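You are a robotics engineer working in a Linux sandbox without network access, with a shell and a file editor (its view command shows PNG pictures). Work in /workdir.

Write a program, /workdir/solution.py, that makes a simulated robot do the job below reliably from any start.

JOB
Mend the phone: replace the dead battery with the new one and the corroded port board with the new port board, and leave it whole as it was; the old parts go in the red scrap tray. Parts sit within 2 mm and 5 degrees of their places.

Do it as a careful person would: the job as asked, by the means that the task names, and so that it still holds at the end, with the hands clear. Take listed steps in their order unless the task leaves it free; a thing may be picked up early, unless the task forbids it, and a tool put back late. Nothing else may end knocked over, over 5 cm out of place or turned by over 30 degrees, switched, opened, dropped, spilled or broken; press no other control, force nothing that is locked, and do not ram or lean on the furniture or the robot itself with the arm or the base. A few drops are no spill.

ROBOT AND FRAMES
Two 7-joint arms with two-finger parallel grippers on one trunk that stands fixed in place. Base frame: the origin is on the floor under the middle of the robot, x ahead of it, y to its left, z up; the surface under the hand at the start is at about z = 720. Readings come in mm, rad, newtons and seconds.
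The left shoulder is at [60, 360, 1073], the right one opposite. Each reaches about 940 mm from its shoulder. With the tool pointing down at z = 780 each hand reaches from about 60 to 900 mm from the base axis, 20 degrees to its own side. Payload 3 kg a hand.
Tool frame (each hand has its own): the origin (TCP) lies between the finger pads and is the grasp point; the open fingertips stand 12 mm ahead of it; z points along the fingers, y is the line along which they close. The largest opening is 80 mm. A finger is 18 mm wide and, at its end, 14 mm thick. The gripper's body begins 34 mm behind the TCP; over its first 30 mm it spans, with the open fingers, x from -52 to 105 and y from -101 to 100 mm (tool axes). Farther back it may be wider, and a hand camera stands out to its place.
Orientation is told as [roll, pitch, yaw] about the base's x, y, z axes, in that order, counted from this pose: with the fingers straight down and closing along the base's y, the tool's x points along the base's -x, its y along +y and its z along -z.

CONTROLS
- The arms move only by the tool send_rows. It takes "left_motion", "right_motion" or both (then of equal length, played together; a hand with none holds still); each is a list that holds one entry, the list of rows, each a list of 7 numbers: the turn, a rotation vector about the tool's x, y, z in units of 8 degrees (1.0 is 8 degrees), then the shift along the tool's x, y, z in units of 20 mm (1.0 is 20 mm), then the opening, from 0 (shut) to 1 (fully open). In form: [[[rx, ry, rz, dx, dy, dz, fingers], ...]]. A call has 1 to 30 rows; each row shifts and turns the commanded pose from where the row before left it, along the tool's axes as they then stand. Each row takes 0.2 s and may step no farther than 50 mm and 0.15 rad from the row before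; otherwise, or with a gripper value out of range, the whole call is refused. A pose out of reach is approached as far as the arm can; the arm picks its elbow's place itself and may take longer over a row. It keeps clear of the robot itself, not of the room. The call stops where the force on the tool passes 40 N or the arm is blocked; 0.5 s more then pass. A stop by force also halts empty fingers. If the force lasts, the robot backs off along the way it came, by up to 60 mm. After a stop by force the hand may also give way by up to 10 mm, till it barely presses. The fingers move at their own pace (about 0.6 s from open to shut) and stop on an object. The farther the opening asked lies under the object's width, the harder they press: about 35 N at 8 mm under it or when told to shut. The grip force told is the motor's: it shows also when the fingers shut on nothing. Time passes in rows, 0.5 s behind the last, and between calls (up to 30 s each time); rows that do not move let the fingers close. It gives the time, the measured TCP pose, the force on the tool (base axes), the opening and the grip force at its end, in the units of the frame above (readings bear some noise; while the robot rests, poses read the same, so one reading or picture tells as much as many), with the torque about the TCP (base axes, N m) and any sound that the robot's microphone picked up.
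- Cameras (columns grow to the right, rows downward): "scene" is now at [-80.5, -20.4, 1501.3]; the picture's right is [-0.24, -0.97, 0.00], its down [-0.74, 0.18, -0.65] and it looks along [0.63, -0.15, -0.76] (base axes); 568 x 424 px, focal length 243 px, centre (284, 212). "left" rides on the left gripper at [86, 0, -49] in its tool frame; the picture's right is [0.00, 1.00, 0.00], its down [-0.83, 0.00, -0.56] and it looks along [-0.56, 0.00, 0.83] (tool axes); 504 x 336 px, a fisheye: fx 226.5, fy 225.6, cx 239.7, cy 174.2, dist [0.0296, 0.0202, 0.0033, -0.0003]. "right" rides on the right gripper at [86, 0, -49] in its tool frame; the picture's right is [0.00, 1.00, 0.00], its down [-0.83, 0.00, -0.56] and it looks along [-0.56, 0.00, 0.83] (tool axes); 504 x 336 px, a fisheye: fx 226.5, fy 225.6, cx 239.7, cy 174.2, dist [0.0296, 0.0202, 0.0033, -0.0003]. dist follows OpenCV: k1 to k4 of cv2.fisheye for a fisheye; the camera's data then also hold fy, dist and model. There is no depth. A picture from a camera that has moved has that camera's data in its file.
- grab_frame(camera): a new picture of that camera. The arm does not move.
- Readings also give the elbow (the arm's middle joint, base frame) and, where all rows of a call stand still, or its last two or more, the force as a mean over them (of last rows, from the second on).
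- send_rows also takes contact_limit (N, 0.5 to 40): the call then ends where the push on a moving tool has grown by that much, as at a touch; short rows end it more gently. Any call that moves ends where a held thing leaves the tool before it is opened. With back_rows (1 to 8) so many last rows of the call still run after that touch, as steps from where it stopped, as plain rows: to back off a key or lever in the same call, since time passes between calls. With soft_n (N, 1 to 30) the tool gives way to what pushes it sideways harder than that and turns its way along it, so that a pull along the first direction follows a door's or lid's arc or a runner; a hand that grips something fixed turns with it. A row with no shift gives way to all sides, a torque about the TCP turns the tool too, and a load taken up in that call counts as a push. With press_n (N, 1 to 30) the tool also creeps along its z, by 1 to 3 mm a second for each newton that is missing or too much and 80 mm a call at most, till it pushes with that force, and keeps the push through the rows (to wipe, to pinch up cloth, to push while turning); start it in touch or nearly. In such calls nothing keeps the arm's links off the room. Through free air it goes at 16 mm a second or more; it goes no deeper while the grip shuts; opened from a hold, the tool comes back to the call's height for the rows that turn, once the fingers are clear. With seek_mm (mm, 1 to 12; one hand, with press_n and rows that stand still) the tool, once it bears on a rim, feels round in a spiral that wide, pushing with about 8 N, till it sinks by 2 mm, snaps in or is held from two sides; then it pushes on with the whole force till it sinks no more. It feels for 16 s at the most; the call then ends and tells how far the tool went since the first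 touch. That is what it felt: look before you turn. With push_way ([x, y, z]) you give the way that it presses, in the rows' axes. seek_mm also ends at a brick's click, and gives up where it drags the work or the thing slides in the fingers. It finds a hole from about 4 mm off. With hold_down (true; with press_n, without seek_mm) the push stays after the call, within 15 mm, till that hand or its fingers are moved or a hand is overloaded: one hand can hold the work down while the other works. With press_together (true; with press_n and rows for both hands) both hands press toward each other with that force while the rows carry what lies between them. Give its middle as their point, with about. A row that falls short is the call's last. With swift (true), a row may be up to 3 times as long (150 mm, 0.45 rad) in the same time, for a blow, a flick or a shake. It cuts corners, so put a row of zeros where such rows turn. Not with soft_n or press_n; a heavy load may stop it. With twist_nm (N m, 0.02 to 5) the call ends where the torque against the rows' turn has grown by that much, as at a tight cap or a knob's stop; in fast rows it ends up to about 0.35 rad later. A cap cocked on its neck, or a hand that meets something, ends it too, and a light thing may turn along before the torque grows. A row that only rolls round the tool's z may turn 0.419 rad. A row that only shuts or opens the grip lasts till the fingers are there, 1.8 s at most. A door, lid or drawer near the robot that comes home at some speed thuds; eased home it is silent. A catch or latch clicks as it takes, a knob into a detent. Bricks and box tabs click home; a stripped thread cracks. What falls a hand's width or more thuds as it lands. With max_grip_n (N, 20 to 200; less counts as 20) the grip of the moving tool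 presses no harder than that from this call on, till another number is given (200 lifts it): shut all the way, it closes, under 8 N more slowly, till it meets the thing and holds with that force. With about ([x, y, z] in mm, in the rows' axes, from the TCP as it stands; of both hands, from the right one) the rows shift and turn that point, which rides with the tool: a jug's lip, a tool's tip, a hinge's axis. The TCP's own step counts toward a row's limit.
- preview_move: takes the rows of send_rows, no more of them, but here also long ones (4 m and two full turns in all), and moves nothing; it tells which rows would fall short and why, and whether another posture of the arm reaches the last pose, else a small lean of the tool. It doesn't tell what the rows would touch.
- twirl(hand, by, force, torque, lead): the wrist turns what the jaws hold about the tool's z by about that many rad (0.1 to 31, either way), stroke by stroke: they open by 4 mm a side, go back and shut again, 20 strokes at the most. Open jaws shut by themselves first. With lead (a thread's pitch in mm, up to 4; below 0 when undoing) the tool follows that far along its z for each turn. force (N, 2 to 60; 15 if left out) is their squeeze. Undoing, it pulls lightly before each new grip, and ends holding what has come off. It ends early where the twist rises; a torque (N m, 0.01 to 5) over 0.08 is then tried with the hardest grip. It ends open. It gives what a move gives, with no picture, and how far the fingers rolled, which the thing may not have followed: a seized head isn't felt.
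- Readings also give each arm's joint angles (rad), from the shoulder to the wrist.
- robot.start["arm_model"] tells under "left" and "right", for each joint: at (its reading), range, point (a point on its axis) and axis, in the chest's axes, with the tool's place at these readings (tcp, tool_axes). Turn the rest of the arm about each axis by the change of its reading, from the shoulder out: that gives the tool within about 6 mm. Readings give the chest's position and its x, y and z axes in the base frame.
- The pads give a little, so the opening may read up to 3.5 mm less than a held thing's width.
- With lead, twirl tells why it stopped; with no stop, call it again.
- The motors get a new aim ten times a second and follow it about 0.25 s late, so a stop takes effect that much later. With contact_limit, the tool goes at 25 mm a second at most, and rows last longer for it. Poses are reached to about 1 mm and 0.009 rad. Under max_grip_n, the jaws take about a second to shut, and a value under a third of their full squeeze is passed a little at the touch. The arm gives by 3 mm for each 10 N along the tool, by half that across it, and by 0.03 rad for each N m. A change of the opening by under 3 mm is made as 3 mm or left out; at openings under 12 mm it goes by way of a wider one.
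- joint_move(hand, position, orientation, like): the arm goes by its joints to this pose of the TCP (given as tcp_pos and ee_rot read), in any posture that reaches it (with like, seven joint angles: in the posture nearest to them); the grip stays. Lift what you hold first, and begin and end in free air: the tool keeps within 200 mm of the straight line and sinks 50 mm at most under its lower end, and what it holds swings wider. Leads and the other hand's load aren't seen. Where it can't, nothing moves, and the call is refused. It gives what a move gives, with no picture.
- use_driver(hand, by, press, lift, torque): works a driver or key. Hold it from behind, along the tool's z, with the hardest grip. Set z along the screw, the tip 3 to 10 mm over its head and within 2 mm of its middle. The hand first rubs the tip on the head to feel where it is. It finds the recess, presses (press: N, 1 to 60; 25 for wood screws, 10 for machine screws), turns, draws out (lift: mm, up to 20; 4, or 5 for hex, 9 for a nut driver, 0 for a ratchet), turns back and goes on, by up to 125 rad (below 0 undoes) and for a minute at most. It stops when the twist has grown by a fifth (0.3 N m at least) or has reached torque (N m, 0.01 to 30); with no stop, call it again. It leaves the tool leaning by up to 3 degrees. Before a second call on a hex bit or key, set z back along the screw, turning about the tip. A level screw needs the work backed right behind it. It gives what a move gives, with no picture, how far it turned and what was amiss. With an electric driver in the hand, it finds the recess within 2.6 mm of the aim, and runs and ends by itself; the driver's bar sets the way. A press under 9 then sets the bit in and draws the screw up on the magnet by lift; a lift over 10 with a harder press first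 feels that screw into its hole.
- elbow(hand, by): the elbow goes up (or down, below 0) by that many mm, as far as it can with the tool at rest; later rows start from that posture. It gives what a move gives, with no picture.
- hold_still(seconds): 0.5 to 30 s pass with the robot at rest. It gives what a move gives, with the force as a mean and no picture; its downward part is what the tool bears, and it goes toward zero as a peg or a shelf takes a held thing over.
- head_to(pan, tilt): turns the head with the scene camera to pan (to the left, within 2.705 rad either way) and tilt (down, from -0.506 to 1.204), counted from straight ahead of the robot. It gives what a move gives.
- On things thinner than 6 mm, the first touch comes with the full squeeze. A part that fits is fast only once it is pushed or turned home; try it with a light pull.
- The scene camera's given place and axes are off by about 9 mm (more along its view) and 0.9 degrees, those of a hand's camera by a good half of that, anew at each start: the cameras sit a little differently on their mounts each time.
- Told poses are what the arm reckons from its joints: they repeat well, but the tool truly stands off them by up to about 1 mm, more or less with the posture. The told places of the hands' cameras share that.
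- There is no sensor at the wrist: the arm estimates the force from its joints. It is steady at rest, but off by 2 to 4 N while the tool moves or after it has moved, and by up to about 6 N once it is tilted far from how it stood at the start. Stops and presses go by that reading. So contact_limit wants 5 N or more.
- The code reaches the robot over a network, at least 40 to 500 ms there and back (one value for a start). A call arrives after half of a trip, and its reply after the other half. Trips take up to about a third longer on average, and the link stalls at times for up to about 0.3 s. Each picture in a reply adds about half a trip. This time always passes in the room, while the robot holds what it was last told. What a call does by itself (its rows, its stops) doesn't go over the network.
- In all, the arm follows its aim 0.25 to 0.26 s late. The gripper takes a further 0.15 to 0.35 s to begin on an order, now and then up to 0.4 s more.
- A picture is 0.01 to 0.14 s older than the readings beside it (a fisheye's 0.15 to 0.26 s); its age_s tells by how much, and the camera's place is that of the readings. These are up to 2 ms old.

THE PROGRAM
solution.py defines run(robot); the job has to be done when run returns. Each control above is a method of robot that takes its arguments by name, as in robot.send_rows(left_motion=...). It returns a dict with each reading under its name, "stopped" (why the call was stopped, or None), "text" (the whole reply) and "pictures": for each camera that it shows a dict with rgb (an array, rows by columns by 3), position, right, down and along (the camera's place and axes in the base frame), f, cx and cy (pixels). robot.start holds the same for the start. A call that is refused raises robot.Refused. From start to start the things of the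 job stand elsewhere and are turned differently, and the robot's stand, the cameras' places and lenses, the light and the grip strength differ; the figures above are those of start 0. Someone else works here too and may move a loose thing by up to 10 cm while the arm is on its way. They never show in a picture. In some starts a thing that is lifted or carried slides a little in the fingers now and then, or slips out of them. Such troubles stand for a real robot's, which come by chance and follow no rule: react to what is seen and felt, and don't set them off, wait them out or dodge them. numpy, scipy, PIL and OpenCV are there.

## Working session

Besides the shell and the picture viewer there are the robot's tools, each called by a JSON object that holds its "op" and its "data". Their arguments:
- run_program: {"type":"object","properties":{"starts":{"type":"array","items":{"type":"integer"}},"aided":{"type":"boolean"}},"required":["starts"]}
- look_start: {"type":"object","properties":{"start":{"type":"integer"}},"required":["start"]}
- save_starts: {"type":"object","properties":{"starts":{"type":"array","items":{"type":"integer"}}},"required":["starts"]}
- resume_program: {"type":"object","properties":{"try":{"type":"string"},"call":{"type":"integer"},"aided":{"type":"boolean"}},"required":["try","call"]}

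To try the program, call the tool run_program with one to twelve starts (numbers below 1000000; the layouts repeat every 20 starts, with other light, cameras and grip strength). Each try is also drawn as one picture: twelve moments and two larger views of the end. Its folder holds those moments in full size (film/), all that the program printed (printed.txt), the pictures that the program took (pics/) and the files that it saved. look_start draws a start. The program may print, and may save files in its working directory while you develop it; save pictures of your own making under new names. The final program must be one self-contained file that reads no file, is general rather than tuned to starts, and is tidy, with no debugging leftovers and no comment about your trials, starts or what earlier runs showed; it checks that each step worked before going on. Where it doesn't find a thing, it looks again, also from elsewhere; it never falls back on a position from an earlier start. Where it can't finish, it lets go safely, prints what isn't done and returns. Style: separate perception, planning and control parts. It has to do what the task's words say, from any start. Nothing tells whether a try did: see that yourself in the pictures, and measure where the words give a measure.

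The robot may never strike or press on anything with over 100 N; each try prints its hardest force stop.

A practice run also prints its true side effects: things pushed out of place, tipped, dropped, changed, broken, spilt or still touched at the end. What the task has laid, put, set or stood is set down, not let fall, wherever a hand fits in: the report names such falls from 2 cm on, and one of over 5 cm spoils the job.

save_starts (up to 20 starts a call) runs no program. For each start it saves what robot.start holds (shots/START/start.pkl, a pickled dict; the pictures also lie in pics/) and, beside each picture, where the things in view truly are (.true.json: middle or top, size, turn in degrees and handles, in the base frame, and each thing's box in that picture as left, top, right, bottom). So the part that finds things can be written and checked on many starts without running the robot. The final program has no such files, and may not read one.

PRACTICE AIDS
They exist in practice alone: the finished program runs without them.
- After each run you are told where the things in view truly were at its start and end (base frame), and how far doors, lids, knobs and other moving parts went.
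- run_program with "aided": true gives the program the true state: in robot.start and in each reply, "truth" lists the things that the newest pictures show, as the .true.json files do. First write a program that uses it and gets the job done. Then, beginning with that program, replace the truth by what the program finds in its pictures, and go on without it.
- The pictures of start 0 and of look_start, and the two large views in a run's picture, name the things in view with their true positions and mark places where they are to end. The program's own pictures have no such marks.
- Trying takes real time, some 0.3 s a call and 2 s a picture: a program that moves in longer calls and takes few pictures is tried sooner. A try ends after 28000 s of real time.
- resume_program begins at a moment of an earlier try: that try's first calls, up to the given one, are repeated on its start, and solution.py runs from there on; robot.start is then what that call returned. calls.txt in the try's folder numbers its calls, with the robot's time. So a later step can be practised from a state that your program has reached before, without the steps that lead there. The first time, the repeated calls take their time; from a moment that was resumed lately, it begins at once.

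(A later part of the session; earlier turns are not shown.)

View /workdir/my/a.png

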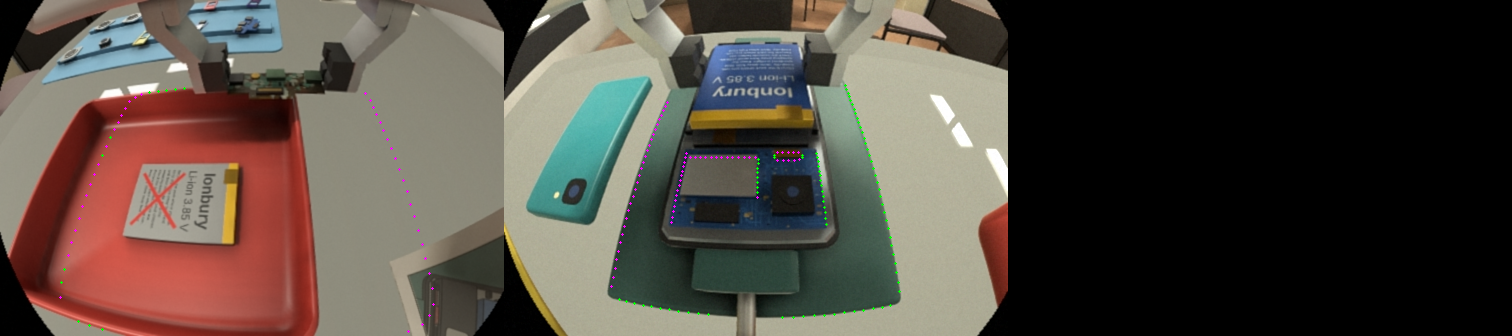

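```bash
cd /workdir && wc -l src/*.py && cat src/e_control.py
```

```text
  144 src/a_geometry.py
  191 src/b_models.py
  362 src/c_percept.py
  322 src/d_plan.py
  159 src/e_control.py
  313 src/f_job.py
 1491 total
# ======================================================================================
# Control
# ======================================================================================

FINGERS_DOWN = np.diag([-1.0, 1, -1, 1])
ROW_SHIFT, ROW_TURN, ROWS_PER_CALL = 20.0, np.radians(8), 30
TOUCH_FORCE, GUARD_FORCE, GRIP_FORCE, PUSH_FORCE = 6, 10, 20, 29
GIVE_ACROSS = 0.15      # mm for each newton
STANDOFF = 7.0          # the last stretch before a touch, which is crept


class Arm:
    """One arm: where it is told to be (aim), where it is (tool) and what it feels and hears."""

    def __init__(self, robot, side):
        self.robot, self.side = robot, side
        self.reach = Reach(robot.start, side)
        self.mount, self.height_error, self.calibrated = NOMINAL_MOUNT, 0.0, False
        self.grip, self.heard, self.stuck = None, "", False
        self._read(robot.start)
        self.aim, self.aim_opening = self.tool, WIDEST

    def _read(self, reply):
        turn = Rotation.from_euler("xyz", reply[f"{self.side}_ee_rot"]).as_rotvec()
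        told = motion(reply[f"{self.side}_tcp_pos"], turn) @ FINGERS_DOWN
        self.tool = raised(told, -self.height_error)
        self.opening = reply[f"{self.side}_opening"]
        self.force = np.array(reply[f"{self.side}_ft_force"])
        self.reach.note_wrist(self.tool, reply[f"{self.side}_joint angles"][-1])
        self.heard += str(reply.get("heard", ""))

    def _order(self, control, **arguments):
        """Call one of the robot's controls; gives why it stopped early, or None."""
        try:
            reply = control(**arguments)
        except self.robot.Refused as refusal:
            raise Mishap(f"the robot refused a move: {refusal}") from refusal
        self._read(reply)
        return reply["stopped"]

    def _follow(self, waypoints, **options):
        """Play one row for each waypoint; gives why the robot stopped early, or None."""
        for begin in range(0, len(waypoints), ROWS_PER_CALL):
            rows, aims = [], [self.aim]
            for waypoint in waypoints[begin:begin + ROWS_PER_CALL]:
                step = inverse(aims[-1]) @ waypoint
                # Rows count in hundredths, so each one takes up what the last left over.
                row = np.round([*turn_of(step) / ROW_TURN, *step[:3, 3] / ROW_SHIFT], 2)
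                aims.append(aims[-1] @ motion(row[3:] * ROW_SHIFT, row[:3] * ROW_TURN))
                rows.append([*row.tolist(), float(self.aim_opening / WIDEST)])
            stop = self._order(self.robot.send_rows, **{f"{self.side}_motion": [rows]}, **options)
            self.aim = aims[-1]
            if stop:
                nearest = min(aims, key=lambda aim: np.linalg.norm(aim[:3, 3] - self.tool[:3, 3]))
                on_line = "row's line" in stop and apart(nearest, self.tool) < 1.5
                self.aim = at_height(nearest, self.tool[2, 3]) if on_line else self.tool
                return stop
            if np.linalg.norm((self.aim - self.tool)[:3, 3]) > 30:
                self._give_up_aim()
        return None

    def _give_up_aim(self):
        self.aim, self.stuck = self.tool, True
        raise Mishap(f"the {self.side} hand fell short of its aim")

    def unwind(self):
        """Go to rest by the joints, which frees an arm that has run into their ends."""
        self._order(self.robot.joint_move, hand=self.side, position=self.reach.rest[:3, 3].tolist(),
                    orientation=[0, 0, 0], like=self.robot.start[f"{self.side}_joint angles"])
        self.aim, self.stuck = self.tool, False

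    def load(self):
        """What the hand holds, in the tool's frame."""
        return placed(self.grip.part.solids, inverse(self.grip.hold)) if self.grip else []

    def solids(self):
        return hand_solids(max(self.opening, self.aim_opening), self.opening) + self.load()

    def move(self, *targets, step=40.0, still=0):
        """Move through free air from target to target, easing in and out."""
        waypoints = [waypoint for start, end in zip((self.aim, *targets), targets)
                     for waypoint in self.reach.path(start, end, step, eased=True)]
        goal = targets[-1]
        for _ in range(3):
            stop = self._follow(waypoints + [goal] * still)
            if stop:
                raise Mishap(f"the {self.side} hand was {stop}")
            if np.linalg.norm((goal - self.tool)[:3, 3]) < 3 and turned(goal, self.tool) < 0.025:
                return
            self.aim = self.tool
            waypoints = self.reach.path(self.aim, goal, 10)
        self._give_up_aim()

    def creep(self, depth, step=0.6, force=TOUCH_FORCE):
        """Go straight down by depth or till something is touched; true if it was."""
        waypoints = self.reach.path(self.aim, raised(self.aim, -depth), step)
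        return bool(self._follow(waypoints, contact_limit=force))

    def descend(self, target, beyond=0.0, within=1.5):
        """From above, line up on target and come down on it; true if something was touched."""
        near = raised(target, STANDOFF)
        depth = self.tool[2, 3] - near[2, 3]
        if depth > 8 and self.creep(depth, step=3, force=GUARD_FORCE):
            return True
        self.move(near, step=10)
        for _ in range(4):
            error = (near - self.tool)[:3, 3]
            if np.abs(error[:2]).max() <= within:
                break
            self._follow([pose(*0.6 * error[:2]) @ self.aim])
        return self.creep((self.aim[2, 3] + self.tool[2, 3]) / 2 - target[2, 3] + beyond)

    def open_to(self, width, rise):
        self.aim_opening = min(width, WIDEST)
        self._follow([raised(self.aim, rise)] * 3)
        self.grip = None

    def close(self):
        self.aim_opening = 0
        self._follow([self.aim] * 4, max_grip_n=GRIP_FORCE)

    def holds(self):
        return self.grip is not None and abs(self.opening - self.grip.width) < 5

    def check_grip(self):
        if not self.holds():
            raise Mishap(f"the {self.grip.part.name} is not held; the fingers are "
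                         f"{self.opening:.0f} mm apart")

    def slide(self, shift):
        """From a touch, move along the table while pressing lightly on what was touched."""
        self._follow(self.reach.path(self.aim, shift @ self.aim, 3), press_n=TOUCH_FORCE)
        self.aim = at_height(self.aim, self.tool[2, 3])

    def push_till_snap(self):
        """From a touch, push straight down ever harder, then ease off; true if a catch took."""
        rest, way, self.heard = self.force, [self.aim], ""
        while "snap" not in self.heard and self.force[2] < PUSH_FORCE and len(way) < 11:
            sideways = np.clip(GIVE_ACROSS * (self.force - rest)[:2], -0.8, 0.8)
            if self._follow([pose(*sideways, -1.8) @ self.aim]):
                break
            way.append(self.aim)
        self._follow(way[::-1])
        return "snap" in self.heard

    def set_height(self, height):
        """From now on, count the tool's present height as this one. The camera's stays."""
        error = self.tool[2, 3] - height
        self.height_error += error
        self.tool, self.aim = raised(self.tool, -error), raised(self.aim, -error)
        self.mount = raised(self.mount, -error)

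    def look(self):
        """A view from the hand's camera, whose sight the fingers and their load block."""
        picture = self.robot.grab_frame(camera=self.side)["pictures"][self.side]
        fingers = [solid.grown(2.5) for solid in finger_solids(self.opening)]
        return View(picture, self.tool, self.mount, placed(fingers + self.load(), self.tool))
```

```bash
cd /workdir && cat src/f_job.py
```

```text
# ======================================================================================
# The job
# ======================================================================================

STEPS = [
    ("take off the back cover", COVER, ASIDE),
    ("take out the coil plate", COIL, ASIDE),
    ("take out the loudspeaker", SPEAKER, ASIDE),
    ("put the dead battery in the scrap tray", DEAD_BATTERY, SCRAP),
    ("put the corroded port board in the scrap tray", OLD_BOARD, SCRAP),
    ("fit the new port board", NEW_BOARD, SEAT),
    ("fit the new battery", NEW_BATTERY, SEAT),
    ("refit the loudspeaker", SPEAKER, SEAT),
    ("refit the coil plate", COIL, SEAT),
    ("refit the back cover", COVER, SEAT),
    ("see that the dead battery is still in the tray", DEAD_BATTERY, SCRAP),
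    ("see that the corroded port board is still in the tray", OLD_BOARD, SCRAP),
]
ATTEMPTS = 12
HEAD_POSES = [(0, 0.85), (-0.35, 0.85), (0.35, 0.85), (0, 0.6), (0, 1.1)]


class Repair:
    """Works with one arm at a time, while the other waits at rest."""

    def __init__(self, robot):
        self.robot = robot
        self.arm, self.idle = Arm(robot, "right"), Arm(robot, "left")
        self.bench = None
        self.misses = []        # poses of the tool in which the present part could not be taken
        self.lost = {TRAY}      # holders to be looked for closely before the next move

    def persist(self, action, *arguments):
        """Repeat an action, recovering from its mishaps, till it tells that it is through."""
        for _ in range(ATTEMPTS):
            try:
                self.recover()
                if action(*arguments):
                    return
            except Mishap as mishap:
                print(f"Trying again: {mishap}.")
        raise Failed(f"{ATTEMPTS} attempts were not enough")

    # ---- Getting ready

    def prepare(self):
        for arm in (self.arm, self.idle):
            arm.move(at_height(arm.aim, arm.reach.rest[2, 3]), arm.reach.rest, still=2)
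        self.bench = self.survey()
        tray = self.bench.places[TRAY] @ ACROSS
        if self.idle.reach.slack(tray) > self.arm.reach.slack(tray):
            self.arm, self.idle = self.idle, self.arm
        self.calibrate()
        return True

    def survey(self):
        for pan, tilt in HEAD_POSES:
            self.robot.head_to(pan=pan, tilt=tilt)
            try:
                return Bench(View(self.robot.grab_frame(camera="scene")["pictures"]["scene"]))
            except Failed as trouble:
                print(f"Looking again: {trouble}.")
        raise Failed("the phone, the scrap tray and the new parts were not all found")

    def find_phone(self, model):
        """The phone's rough place, as a camera that is not yet calibrated can tell it."""
        guess = self.bench.places[PHONE]
        pairs = stereo_stances(self.arm.reach, guess, (WIDE_VIEW, WIDE_VIEW, 0), self.obstacles())
        for tools in islice(pairs, 4):
            sighting = detect(self.look_from(tools), model, guess, STRAY, freedoms=FREE)
            if sighting.score > SURE:
                return at_height(levelled(sighting.pose), TABLE)
        raise Mishap(f"the {self.arm.side} camera does not find the phone")

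    def calibrate(self):
        """Find how the camera sits on the hand, then feel for the height of the clamp's base."""
        arm, bench = self.arm, self.bench
        if arm.calibrated:
            return
        model = CLOSED_PHONE if SEAT.reached(bench, COVER) else bench.looks_of(PHONE)
        phone = self.find_phone(model)
        if not self.idle.calibrated:
            # The whole map still shares the error of the head's camera.
            bench.shift((phone - bench.places[PHONE])[:2, 3])
        bench.note(PHONE, phone)
        tools = circling_stances(arm.reach, bench.places[PHONE], PHONE.length, self.obstacles())
        views = self.look_from(sorted(tools, key=arm.reach.twist))
        if len(views) < 2:
            raise Failed(f"the {arm.side} camera does not get over the phone")
        mount, sighting = fit_mount(views, model, bench.places[PHONE], arm.mount)
        if sighting.score < SURE:
            raise Mishap(f"the {arm.side} camera's pictures of the phone do not agree")
        arm.mount = mount
        bench.note(PHONE, sighting.pose)
        bench.track(views)
        astride = plan_probe(bench)
        self.travel(astride)
        if not arm.descend(astride, beyond=10) or arm.tool[2, 3] > astride[2, 3] + 5:
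            raise Mishap("the base of the phone's clamp was not felt")
        arm.set_height(astride[2, 3])
        arm.calibrated = True

    def change_arms(self):
        self.withdraw()
        self.arm, self.idle = self.idle, self.arm
        self.calibrate()

    # ---- Getting about

    def obstacles(self):
        return self.bench.solids(without=self.arm.grip and self.arm.grip.part) if self.bench else []

    def way_to(self, tool):
        return route(self.arm.reach, self.arm.aim, tool, self.arm.solids(), self.obstacles())

    def travel(self, tool):
        """Go to above a pose of the tool."""
        self.arm.move(*self.way_to(tool), step=25 if self.arm.grip else 40, still=1)

    def withdraw(self):
        self.travel(self.arm.reach.rest)
        return True

    # ---- Looking

    def look_from(self, tools):
        views = []
        for tool in tools:
            self.arm.move(*self.way_to(tool), tool, still=2)
            views.append(self.arm.look())
        return views

    def locate(self, thing):
        """Measure where a thing is, searching for it if it is not where it was.

        A poor sighting counts only at the thing's last place or if another one bears it out.
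        """
        doubtful = []
        for choice, guess in enumerate(self.guesses(thing)):
            seen = self.inspect(thing, guess, choice % 4)
            if (seen.score > CLEAR
                    or seen.score > SURE and any(alike(seen.pose, other) for other in doubtful)
                    or seen.score > LIKELY and alike(seen.pose, self.bench.places[thing])):
                self.bench.note(thing, seen.pose)
                return
            if seen.score > SURE:
                doubtful.append(seen.pose)
        raise (Mishap if self.arm.grip else Failed)(f"the {thing.name} is nowhere to be seen")

    def guesses(self, thing):
        """The thing's last place, then what looks like it from higher up and from all sides."""
        last = self.bench.places[thing]
        yield last
        print(f"Searching for the {thing.name}.")
        for offset in [(0, 0), (-STRAY, 0), (STRAY, 0), (0, -STRAY), (0, STRAY)]:
            area = pose(*offset) @ levelled(last)
            for tool in circling_stances(self.arm.reach, area, WIDE_VIEW, self.obstacles()):
                sighting = self.bench.spot(self.look_from([tool]), thing, area)
                if sighting.score > LIKELY:
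                    yield sighting.pose

    def inspect(self, thing, guess, choice):
        """A sighting from close by; choice picks the side from which to look."""
        for _ in range(3):
            mine, other = (arm.reach.slack(levelled(guess) @ ACROSS)
                           for arm in (self.arm, self.idle))
            if not self.arm.grip and mine < min(0, other):
                self.change_arms()
            pairs = stereo_stances(self.arm.reach, guess, thing.size, self.obstacles())
            pairs = list(islice(pairs, choice + 1))
            if not pairs:
                return Sighting(guess, 0)
            sighting = self.bench.spot(self.look_from(pairs[-1]), thing, guess)
            if sighting.score < LIKELY or apart(sighting.pose, guess) < 0.4 * thing.radius:
                break
            guess = sighting.pose
        return sighting

    # ---- Moving a part

    def advance(self, part, goal):
        """Make a part's next move; true instead if it is seen at its goal and sits fast there."""
        self.calibrate()
        for thing in (*self.lost, part):
            self.locate(thing)
        self.lost.clear()
        if goal.reached(self.bench, part) and (goal is not SEAT or self.fasten(part)):
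            return True
        reaches = self.arm.reach, self.idle.reach
        plan = (plan_transfer(self.bench, reaches, part, goal, self.misses)
                or plan_drag(self.bench, reaches, part))
        if plan.reach is self.idle.reach:
            self.change_arms()
        elif isinstance(plan, Drag):
            self.drag(part, plan.start, plan.shift)
        else:
            self.pick(plan.grip)
            self.put(plan.goal, plan.spot)
        return False

    def drag(self, part, start, shift):
        self.arm.aim_opening = 0
        self.travel(start)
        if not self.arm.descend(start, beyond=5):
            raise Mishap(f"the fingertips did not feel the {part.name}")
        self.arm.slide(shift)
        self.bench.note(part, shift @ self.bench.places[part])

    def pick(self, grip):
        arm, target = self.arm, self.bench.places[grip.part] @ grip.hold
        self.misses.append(target)
        arm.aim_opening = grip.opening
        self.travel(target)
        arm.descend(target, beyond=grip.deeper, within=(grip.opening - grip.width) / 6)
        if arm.tool[2, 3] > target[2, 3] + 2.2:
            raise Mishap(f"the fingers did not get down round the {grip.part.name}")
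        arm.close()
        # Closing centres and squares the part; along the pads it stays where it lay.
        along, _, deep = transform(inverse(target), arm.tool[:3, 3])
        arm.grip = replace(grip, hold=grip.hold @ pose(along, 0, deep), opening=grip.width + 8)
        arm.check_grip()
        arm.move(raised(arm.aim, 9), step=4)
        arm.check_grip()
        self.misses, arm.heard = [], ""

    def put(self, goal, spot):
        """Set the held part down at spot or, if that will not do, elsewhere at its goal."""
        blocked = []
        for _ in range(4):
            self.travel(spot @ self.arm.grip.hold)
            seen = self.check_spot(goal.holder, spot) if goal.holder else spot
            if apart(seen, spot) < 5:
                if self.lower(seen, exact=goal is SEAT):
                    return
                blocked.append(seen)
            spot = self.free_spot(goal, blocked)
        raise Mishap(f"the {self.arm.grip.part.name} would not go down in its place")

    def free_spot(self, goal, blocked=()):
        for spot in goal.spots(self.bench, self.arm.reach, self.arm.grip):
            if all(apart(spot, other) > 25 for other in blocked):
                return spot
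        raise Mishap(f"there is no room to put the {self.arm.grip.part.name} down")

    def check_spot(self, holder, spot):
        """Look at the holder under the held part; gives where spot on it now lies."""
        before = self.bench.places[holder]
        if holder not in self.bench.track([self.arm.look()]):
            self.lost.add(holder)
            raise Mishap(f"the {holder.name} is not where it was")
        return self.bench.places[holder] @ inverse(before) @ spot

    def lower(self, spot, exact):
        """Lower the held part on spot and let go; false if it does not come to rest there."""
        arm, target = self.arm, spot @ self.arm.grip.hold
        arm.check_grip()
        touched = arm.descend(target, beyond=6, within=0.5 if exact else 1.5)
        arm.check_grip()
        # It may have slid down between the pads, by its own height at the most.
        if not touched or arm.tool[2, 3] > target[2, 3] + arm.grip.part.height + 1:
            return False
        self.release(ease=0 if exact else 1.5)
        return True

    def release(self, ease=0.0):
        """Open the fingers, rising by ease so that they drag nothing along."""
        arm, grip = self.arm, self.arm.grip
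        self.bench.note(grip.part, self.bench.rested(grip.part, arm.tool @ inverse(grip.hold)))
        arm.open_to(max(grip.opening, arm.opening + 8), ease)

    def fasten(self, part):
        """Push a seated part home if it has a catch; true if it then sits fast."""
        arm = self.arm
        if not part.catch or "snap" in arm.heard:
            return True
        top = self.bench.seat(part) @ pose(z=part.height) @ ACROSS
        arm.aim_opening = 20
        self.travel(top)
        if arm.descend(top, beyond=7) and arm.tool[2, 3] < top[2, 3] + 3.5:
            arm.push_till_snap()
        self.locate(part)
        return "snap" in arm.heard and SEAT.reached(self.bench, part)

    def recover(self):
        """After a mishap, set down what the hand still holds and free the arm."""
        if self.arm.holds():
            try:
                self.put(ASIDE, self.free_spot(ASIDE))
            except Mishap:
                if self.arm.holds():
                    self.arm.creep(self.arm.tool[2, 3] - TABLE - FINGERTIP, step=2)
        if self.arm.grip:
            self.release()
        if self.arm.stuck:
            self.arm.unwind()


def run(robot):
    repair, left = Repair(robot), list(STEPS)
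    try:
        repair.persist(repair.prepare)
        while left:
            words, part, goal = left[0]
            repair.persist(repair.advance, part, goal)
            print(f"Done: {words}.")
            left.pop(0)
    except Failed as trouble:
        print(f"Stopped: {trouble}.")
        print(f"Not done: {'; '.join(words for words, _, _ in left)}.")
    try:
        repair.persist(repair.withdraw)
    except Failed as trouble:
        print(f"Not done: draw the hand back; {trouble}.")
```

```bash
cd /workdir && cat src/a_geometry.py src/b_models.py
```

```text
"""Mend the phone: strip it, scrap the dead battery and corroded port board, rebuild it.

The file has five parts: geometry, models of the things, perception, planning and control,
followed by the job that ties them together. Lengths are in mm, angles in rad, forces in N.
A pose is a 4 x 4 matrix.
"""
from dataclasses import dataclass, replace
from functools import cache
from itertools import islice, product

import cv2
import numpy as np
from scipy import ndimage
from scipy.optimize import least_squares
from scipy.spatial.transform import Rotation


class Failed(Exception):
    """A step did not work; the message says what was seen or felt."""


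class Mishap(Failed):
    """It went wrong in a way that is worth another attempt."""


# ======================================================================================
# Geometry
# ======================================================================================

def pose(x=0.0, y=0.0, z=0.0, yaw=0.0):
    c, s = np.cos(yaw), np.sin(yaw)
    return np.array([[c, -s, 0, x], [s, c, 0, y], [0, 0, 1, z], [0, 0, 0, 1]], float)


def motion(shift=(0, 0, 0), turn=(0, 0, 0)):
    """The pose made of a shift and a rotation vector."""
    result = np.eye(4)
    result[:3, :3] = Rotation.from_rotvec(np.array(turn, float)).as_matrix()
    result[:3, 3] = shift
    return result


def inverse(frame):
    return np.linalg.inv(frame)


def transform(frame, points):
    return np.asarray(points, float) @ frame[:3, :3].T + frame[:3, 3]


def raised(frame, by):
    return pose(z=by) @ frame


def at_height(frame, z):
    return raised(frame, z - frame[2, 3])


def yaw_of(frame):
    return np.arctan2(frame[1, 0], frame[0, 0])


def levelled(frame):
    return pose(*frame[:3, 3], yaw_of(frame))


def turn_of(frame):
    return Rotation.from_matrix(frame[:3, :3]).as_rotvec()


def apart(one, other):
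    """Level distance between two poses."""
    return np.linalg.norm(one[:2, 3] - other[:2, 3])


def turned(one, other):
    """The angle between two poses."""
    return np.linalg.norm(turn_of(inverse(one) @ other))


def alike(one, other):
    return apart(one, other) < 3 and turned(one, other) < 0.1


def wrapped(angle):
    return (angle + np.pi) % (2 * np.pi) - np.pi


def unit(vectors):
    return vectors / (np.linalg.norm(vectors, axis=-1, keepdims=True) + 1e-12)


@dataclass
class Box:
    frame: np.ndarray       # at its middle
    half: np.ndarray

    def carried(self, frame):
        return Box(frame @ self.frame, self.half)

    def grown(self, by):
        return Box(self.frame, self.half + by)

    def holds(self, points):
        return np.all(np.abs(transform(inverse(self.frame), points)) < self.half, axis=-1)

    def hides(self, points, eye):
        start = transform(inverse(self.frame), eye)
        ray = transform(inverse(self.frame), points) - start + 1e-9
        one, other = (-self.half - start) / ray, (self.half - start) / ray
        enters, leaves = np.minimum(one, other).max(-1), np.maximum(one, other).min(-1)
        return (enters < leaves) & (enters < 1) & (leaves > 0)

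    def meets(self, other):
        """Whether two boxes overlap: they do unless some axis separates them."""
        gap = other.frame[:3, 3] - self.frame[:3, 3]
        if np.linalg.norm(gap) > np.linalg.norm(self.half) + np.linalg.norm(other.half):
            return False
        mine, theirs = self.frame[:3, :3].T, other.frame[:3, :3].T
        axes = np.vstack([mine, theirs, np.cross(mine[:, None], theirs).reshape(9, 3)])
        widths = np.abs(axes @ mine.T) @ self.half + np.abs(axes @ theirs.T) @ other.half
        return bool(np.all(np.abs(axes @ gap) <= widths + 1e-9))

    @property
    def top(self):
        return self.frame[2, 3] + np.abs(self.frame[2, :3]) @ self.half

    @property
    def bottom(self):
        return 2 * self.frame[2, 3] - self.top


def box(width, length, bottom, top, x=0.0, y=0.0):
    return Box(pose(x, y, (bottom + top) / 2), np.array([width, length, top - bottom]) / 2)


def placed(boxes, frame):
    return [solid.carried(frame) for solid in boxes]


def collide(ones, others):
    return any(one.meets(other) for one in ones for other in others)


# ======================================================================================
# Models. A thing's origin is the middle of its underside; x runs across the phone, y toward
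# its camera end. An edge is told by a mix of red, green and blue that is higher inside it.
# ======================================================================================

TABLE = 720.0       # each arm counts its heights so that the table's top lies here
TEAL, BLUE, WARM, RED = (-1, 0.5, 0.5), (-1, 0, 1), (1, 0, -1), (1, -1, 0)
GREEN, YELLOW, LIGHT, DARK = (-1, 1, 0), (0, 1, -1), (0.3, 0.3, 0.3), (-0.3, -0.3, -0.3)


@dataclass
class Edge:
    points: np.ndarray      # spots along the edge by corners of its cross-section by 3
    normals: np.ndarray
    colour: tuple
    spacing: float

    def silhouette(self, eye):
        """At each spot, the corner of the cross-section that looks outermost from eye."""
        rays = self.points - eye
        spread = np.einsum("nkc,nc->nk", rays, self.normals) / np.maximum(-rays[..., 2], 1)
        return self.points[np.arange(len(rays)), spread.argmax(axis=1)]


@dataclass(eq=False)
class Model:
    name: str
    size: tuple
    edges: list
    solids: list = None         # the room that it takes up; its bounding box if left out
    berth: float = 0.0          # the hand keeps this much farther off
    seat: np.ndarray = None     # where a part belongs in the phone
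    catch: bool = False         # it snaps into its seat
    symmetric: bool = False     # it looks the same after half a turn

    def __post_init__(self):
        self.width, self.length, self.height = self.size
        self.solids = self.solids or [box(self.width, self.length, 0, self.height)]
        self.spots = np.concatenate([edge.points[:, -1] for edge in self.edges])
        self.radius = np.linalg.norm(self.spots[:, :2], axis=1).max()


def edge_through(spots, normals, section, colour, spacing):
    """section is a height, or the (inset, height) corners of the side from the bottom up."""
    corners = [(0, section)] if np.isscalar(section) else section
    points = [[(*(spot - inset * normal), z) for inset, z in corners]
              for spot, normal in zip(spots, normals)]
    return [Edge(np.array(points), np.pad(normals, ((0, 0), (0, 1))), colour, spacing)]


def line(start, end, section, colour, spacing=2.0):
    """A straight edge with the inside on its left."""
    run = np.subtract(end, start)
    spots = np.linspace(start, end, max(2, round(np.hypot(*run) / spacing) + 1))
    normals = np.tile(unit(run[::-1] * [1, -1]), (len(spots), 1))
    return edge_through(spots, normals, section, colour, spacing)


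def rectangle(x0, x1, y0, y1, section, colour, corner=1.0, spacing=1.5, sides="SENW"):
    ends = {"S": ((x0 + corner, y0), (x1 - corner, y0)),
            "E": ((x1, y0 + corner), (x1, y1 - corner)),
            "N": ((x1 - corner, y1), (x0 + corner, y1)),
            "W": ((x0, y1 - corner), (x0, y0 + corner))}
    return [edge for side in sides for edge in line(*ends[side], section, colour, spacing)]


def circle(x, y, radius, z, colour, spacing=2.0):
    angles = np.linspace(0, 2 * np.pi, round(2 * np.pi * radius / spacing), endpoint=False)
    normals = np.column_stack([np.cos(angles), np.sin(angles)])
    return edge_through([x, y] + radius * normals, normals, z, colour, spacing)


def rounded_corners(x, y, radius, section, colour):
    """The four corners of an outline that spans from -x to x and from -y to y."""
    angles = np.radians([angle for angle in np.arange(0, 360, 22.5) if angle % 90])
    normals = np.column_stack([np.cos(angles), np.sin(angles)])
    spots = np.sign(normals) * [x - radius, y - radius] + radius * normals
    return edge_through(spots, normals, section, colour, 0.4 * radius)


def stripe(start, end, width, z, colour, spacing=2.0):
    side = unit(np.subtract(end, start))[::-1] * [1, -1] * width / 2
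    return (line(start + side, end + side, z, colour, spacing)
            + line(end - side, start - side, z, colour, spacing))


def cover_edges(z):
    side = [(0, z), (0, z + 6.7), (1.5, z + 8.6)]
    return (rectangle(-29.9, 29.9, -62.9, 62.9, side, TEAL, corner=9, spacing=4)
            + rectangle(-22.7, -5.8, 38.4, 55.2, z + 8.8, DARK, corner=5, spacing=1)
            + circle(0.2, 50.3, 2.1, z + 8.8, WARM, spacing=1.5))


def bridge_edges(length):
    """The outline of a black plate that stands on a leg at either side."""
    return (rectangle(-26.5, 26.5, -length / 2, length / 2, [(0, 0.2), (0, 6.2)], DARK,
                      corner=1.5, spacing=3.5, sides="EW")
            + rectangle(-23, 23, -length / 2, length / 2, [(0, 4.8), (0, 6.2)], DARK,
                        corner=1.5, spacing=8, sides="NS"))


def leaflet_model():
    """The instruction sheet: white paper with dark panels, leaning back from its foot."""
    lean = motion(turn=(np.radians(63), 0, 0))
    edges = (rectangle(-210, 210, 2, 220, 0, LIGHT, corner=5, spacing=10, sides="SEW")
             + rectangle(116, 181, 15, 110, 0, DARK, corner=5, spacing=8)
             + rectangle(-203, -104, 10, 112, 0, DARK, corner=5, spacing=10, sides="SE")
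             + rectangle(-100, 203, 147, 245, 0, DARK, corner=5, spacing=10, sides="SE"))
    for edge in edges:
        edge.points = transform(lean, edge.points)
    sheet = box(420, 300, -150, 0, y=150).carried(lean)
    return Model("leaflet", (420, 135, 265), edges, [sheet], berth=15)


CLAMP_EDGES = (rectangle(-60, 60, -84.9, 84.9, [(0, 4), (0, 14), (1, 15.3)], DARK, 5, 4)
               + rectangle(-7, 7, 93, 105, [(2, 22), (0, 27), (2, 32)], YELLOW, 2, sides="EW"))
CLAMP_SOLIDS = [box(120, 170, 0, 15.3), box(34, 152, 15, 33), box(18, 32, 16, 36, y=89),
                box(62, 128, 28, 35.5), box(50, 86, 35, 37.1, y=-17), box(50, 30, 35, 37, y=41),
                box(14, 14, 35, 41, x=-14, y=47)]
MAIN_BOARD_EDGES = (rectangle(-25.2, 25.2, 26.2, 56.5, 36.7, BLUE, spacing=2, sides="EW")
                    + rectangle(-3.2, 23, 31, 48, 39.5, WARM, spacing=2, sides="SW")
                    + rectangle(-19.3, -9, 28, 31.3, 38, WARM, corner=1.2, spacing=2))
PHONE = Model("phone", (120, 170, 44), CLAMP_EDGES + MAIN_BOARD_EDGES, CLAMP_SOLIDS)
CLOSED_PHONE = Model("phone", (120, 170, 44), CLAMP_EDGES + cover_edges(35), CLAMP_SOLIDS)
CLAMP_BASE = CLAMP_SOLIDS[0].top

TRAY_FLOOR, TRAY_SIDE = 4.0, [(5, 0), (1, 3.7), (0.6, 28.3)]
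TRAY = Model(
    "scrap tray", (130, 150, 28),
    rectangle(-65, 65, -75, 75, TRAY_SIDE, RED, corner=14, spacing=6)
    + rounded_corners(65, 75, 12.3, TRAY_SIDE, RED),
    [box(130, 150, 0, TRAY_FLOOR), box(4, 150, 0, 28, x=-63), box(4, 150, 0, 28, x=63),
     box(130, 4, 0, 28, y=-73), box(130, 4, 0, 28, y=73)], symmetric=True)
MAT = Model(
    "mat of new parts", (130, 170, 10),
    rectangle(-64.9, 64.9, -84.7, 84.7, [(0, 0), (0, 3)], YELLOW, corner=12, spacing=6),
    [box(130, 170, 0, 3), box(22, 150, 0, 10)], symmetric=True)
LEAFLET = leaflet_model()
HOLDERS = (PHONE, TRAY, MAT)

COVER = Model("back cover", (60, 126, 8.8), cover_edges(0), seat=pose(0, 0, 35), catch=True)
COIL = Model(
    "coil plate", (53, 44, 6.2),
    bridge_edges(44) + circle(0, 0, 19.2, 6.3, WARM) + circle(0, 0, 7.5, 6.3, BLUE),
    seat=pose(0, -6, 35.5), catch=True, symmetric=True)
SPEAKER = Model(
    "loudspeaker", (53, 19, 6.2),
    bridge_edges(19) + rectangle(-4.1, 20.2, -6.65, 6.65, 6.3, LIGHT, corner=2.5, spacing=0.9),
    seat=pose(0, -49, 35.5), catch=True)

CELL_SIDE = [(0, 0), (0, 5)]
NEW_BATTERY = Model(
    "new battery", (44, 58, 4.6),
    rectangle(-21.8, 21.8, -28.8, 24, CELL_SIDE, BLUE, spacing=2, sides="SEW")
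    + line((21, 23.9), (-7, 23.9), 5, BLUE) + line((-10, 22.3), (-17, 22.3), 5, BLUE, 1)
    + rectangle(-21.8, 21.8, 24, 29.1, CELL_SIDE, RED, spacing=2, sides="ENW")
    + stripe((-14.7, 12), (-14.7, 16.5), 1.5, 5, LIGHT, 1)
    + stripe((-2.2, 12), (-2.2, 16.5), 1.4, 5, LIGHT, 1),
    seat=COIL.seat)
DEAD_BATTERY = Model(
    "dead battery", (44, 58, 4.6),
    line((-7, 23.9), (21, 23.9), 5, YELLOW)
    + rectangle(-21.8, 21.8, 24, 29.1, CELL_SIDE, YELLOW, spacing=2, sides="ENW")
    + stripe((-15, 0), (15, -25), 2.2, 5, RED) + stripe((15, 0), (-15, -25), 2.2, 5, RED),
    seat=COIL.seat)

BOARD_SIDE, SOCKET_SIDE, CHIP_SIDE = [(0, 0.3), (0, 1.4)], [(0, 2.4), (0, 3.3)], [(0, 1.4), (0, 3)]
NEW_BOARD = Model(
    "new port board", (44, 19, 3.3),
    line((21, 6.3), (13.5, 6.3), BOARD_SIDE, RED, 1.5)
    + line((-9.5, 6.3), (-21, 6.3), BOARD_SIDE, RED, 1.5)
    + line((-13, -9.15), (-6.5, -9.15), BOARD_SIDE, RED, 1.5)
    + line((5.5, -9.15), (14, -9.15), BOARD_SIDE, RED, 1.5)
    + rectangle(-22, 21.8, 1, 6.3, BOARD_SIDE, RED, spacing=1, sides="EW")
    + rectangle(-21.8, -14.2, -8.4, 0, SOCKET_SIDE, GREEN, sides="EN")
    + rectangle(-4.9, 4.2, -9.5, -1.9, SOCKET_SIDE, GREEN, sides="ENW")
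    + rectangle(14.8, 21.5, -6.4, 0.7, CHIP_SIDE, GREEN, sides="NW")
    + circle(9.2, -5.1, 2, 2.3, YELLOW, 1.5),
    seat=SPEAKER.seat)
OLD_BOARD = Model(
    "corroded port board", (44, 19, 3.3),
    rectangle(-21.8, -14.2, -8.4, 0, SOCKET_SIDE, GREEN)
    + rectangle(-4.9, 4.2, -9.5, -1.9, SOCKET_SIDE, GREEN, sides="S")
    + rectangle(14.8, 21.5, -6.4, 0.7, CHIP_SIDE, DARK, sides="SNW")
    + rectangle(-3.3, 9.3, 5.3, 9.3, [(0, 1.4), (0, 2.4)], DARK, sides="SW")
    + rectangle(-2.5, 8, 6.2, 7.9, 2.5, WARM, sides="NS")
    + circle(9.2, -5.1, 2, 2.3, WARM, 1.5) + circle(-8.4, -2.1, 1.9, 1.6, LIGHT, 1.5)
    + line((-1.5, 4), (-3.3, -1), 1.6, GREEN, 1) + line((14, 1.5), (10.5, 4.6), 1.6, GREEN, 1),
    seat=SPEAKER.seat)
```

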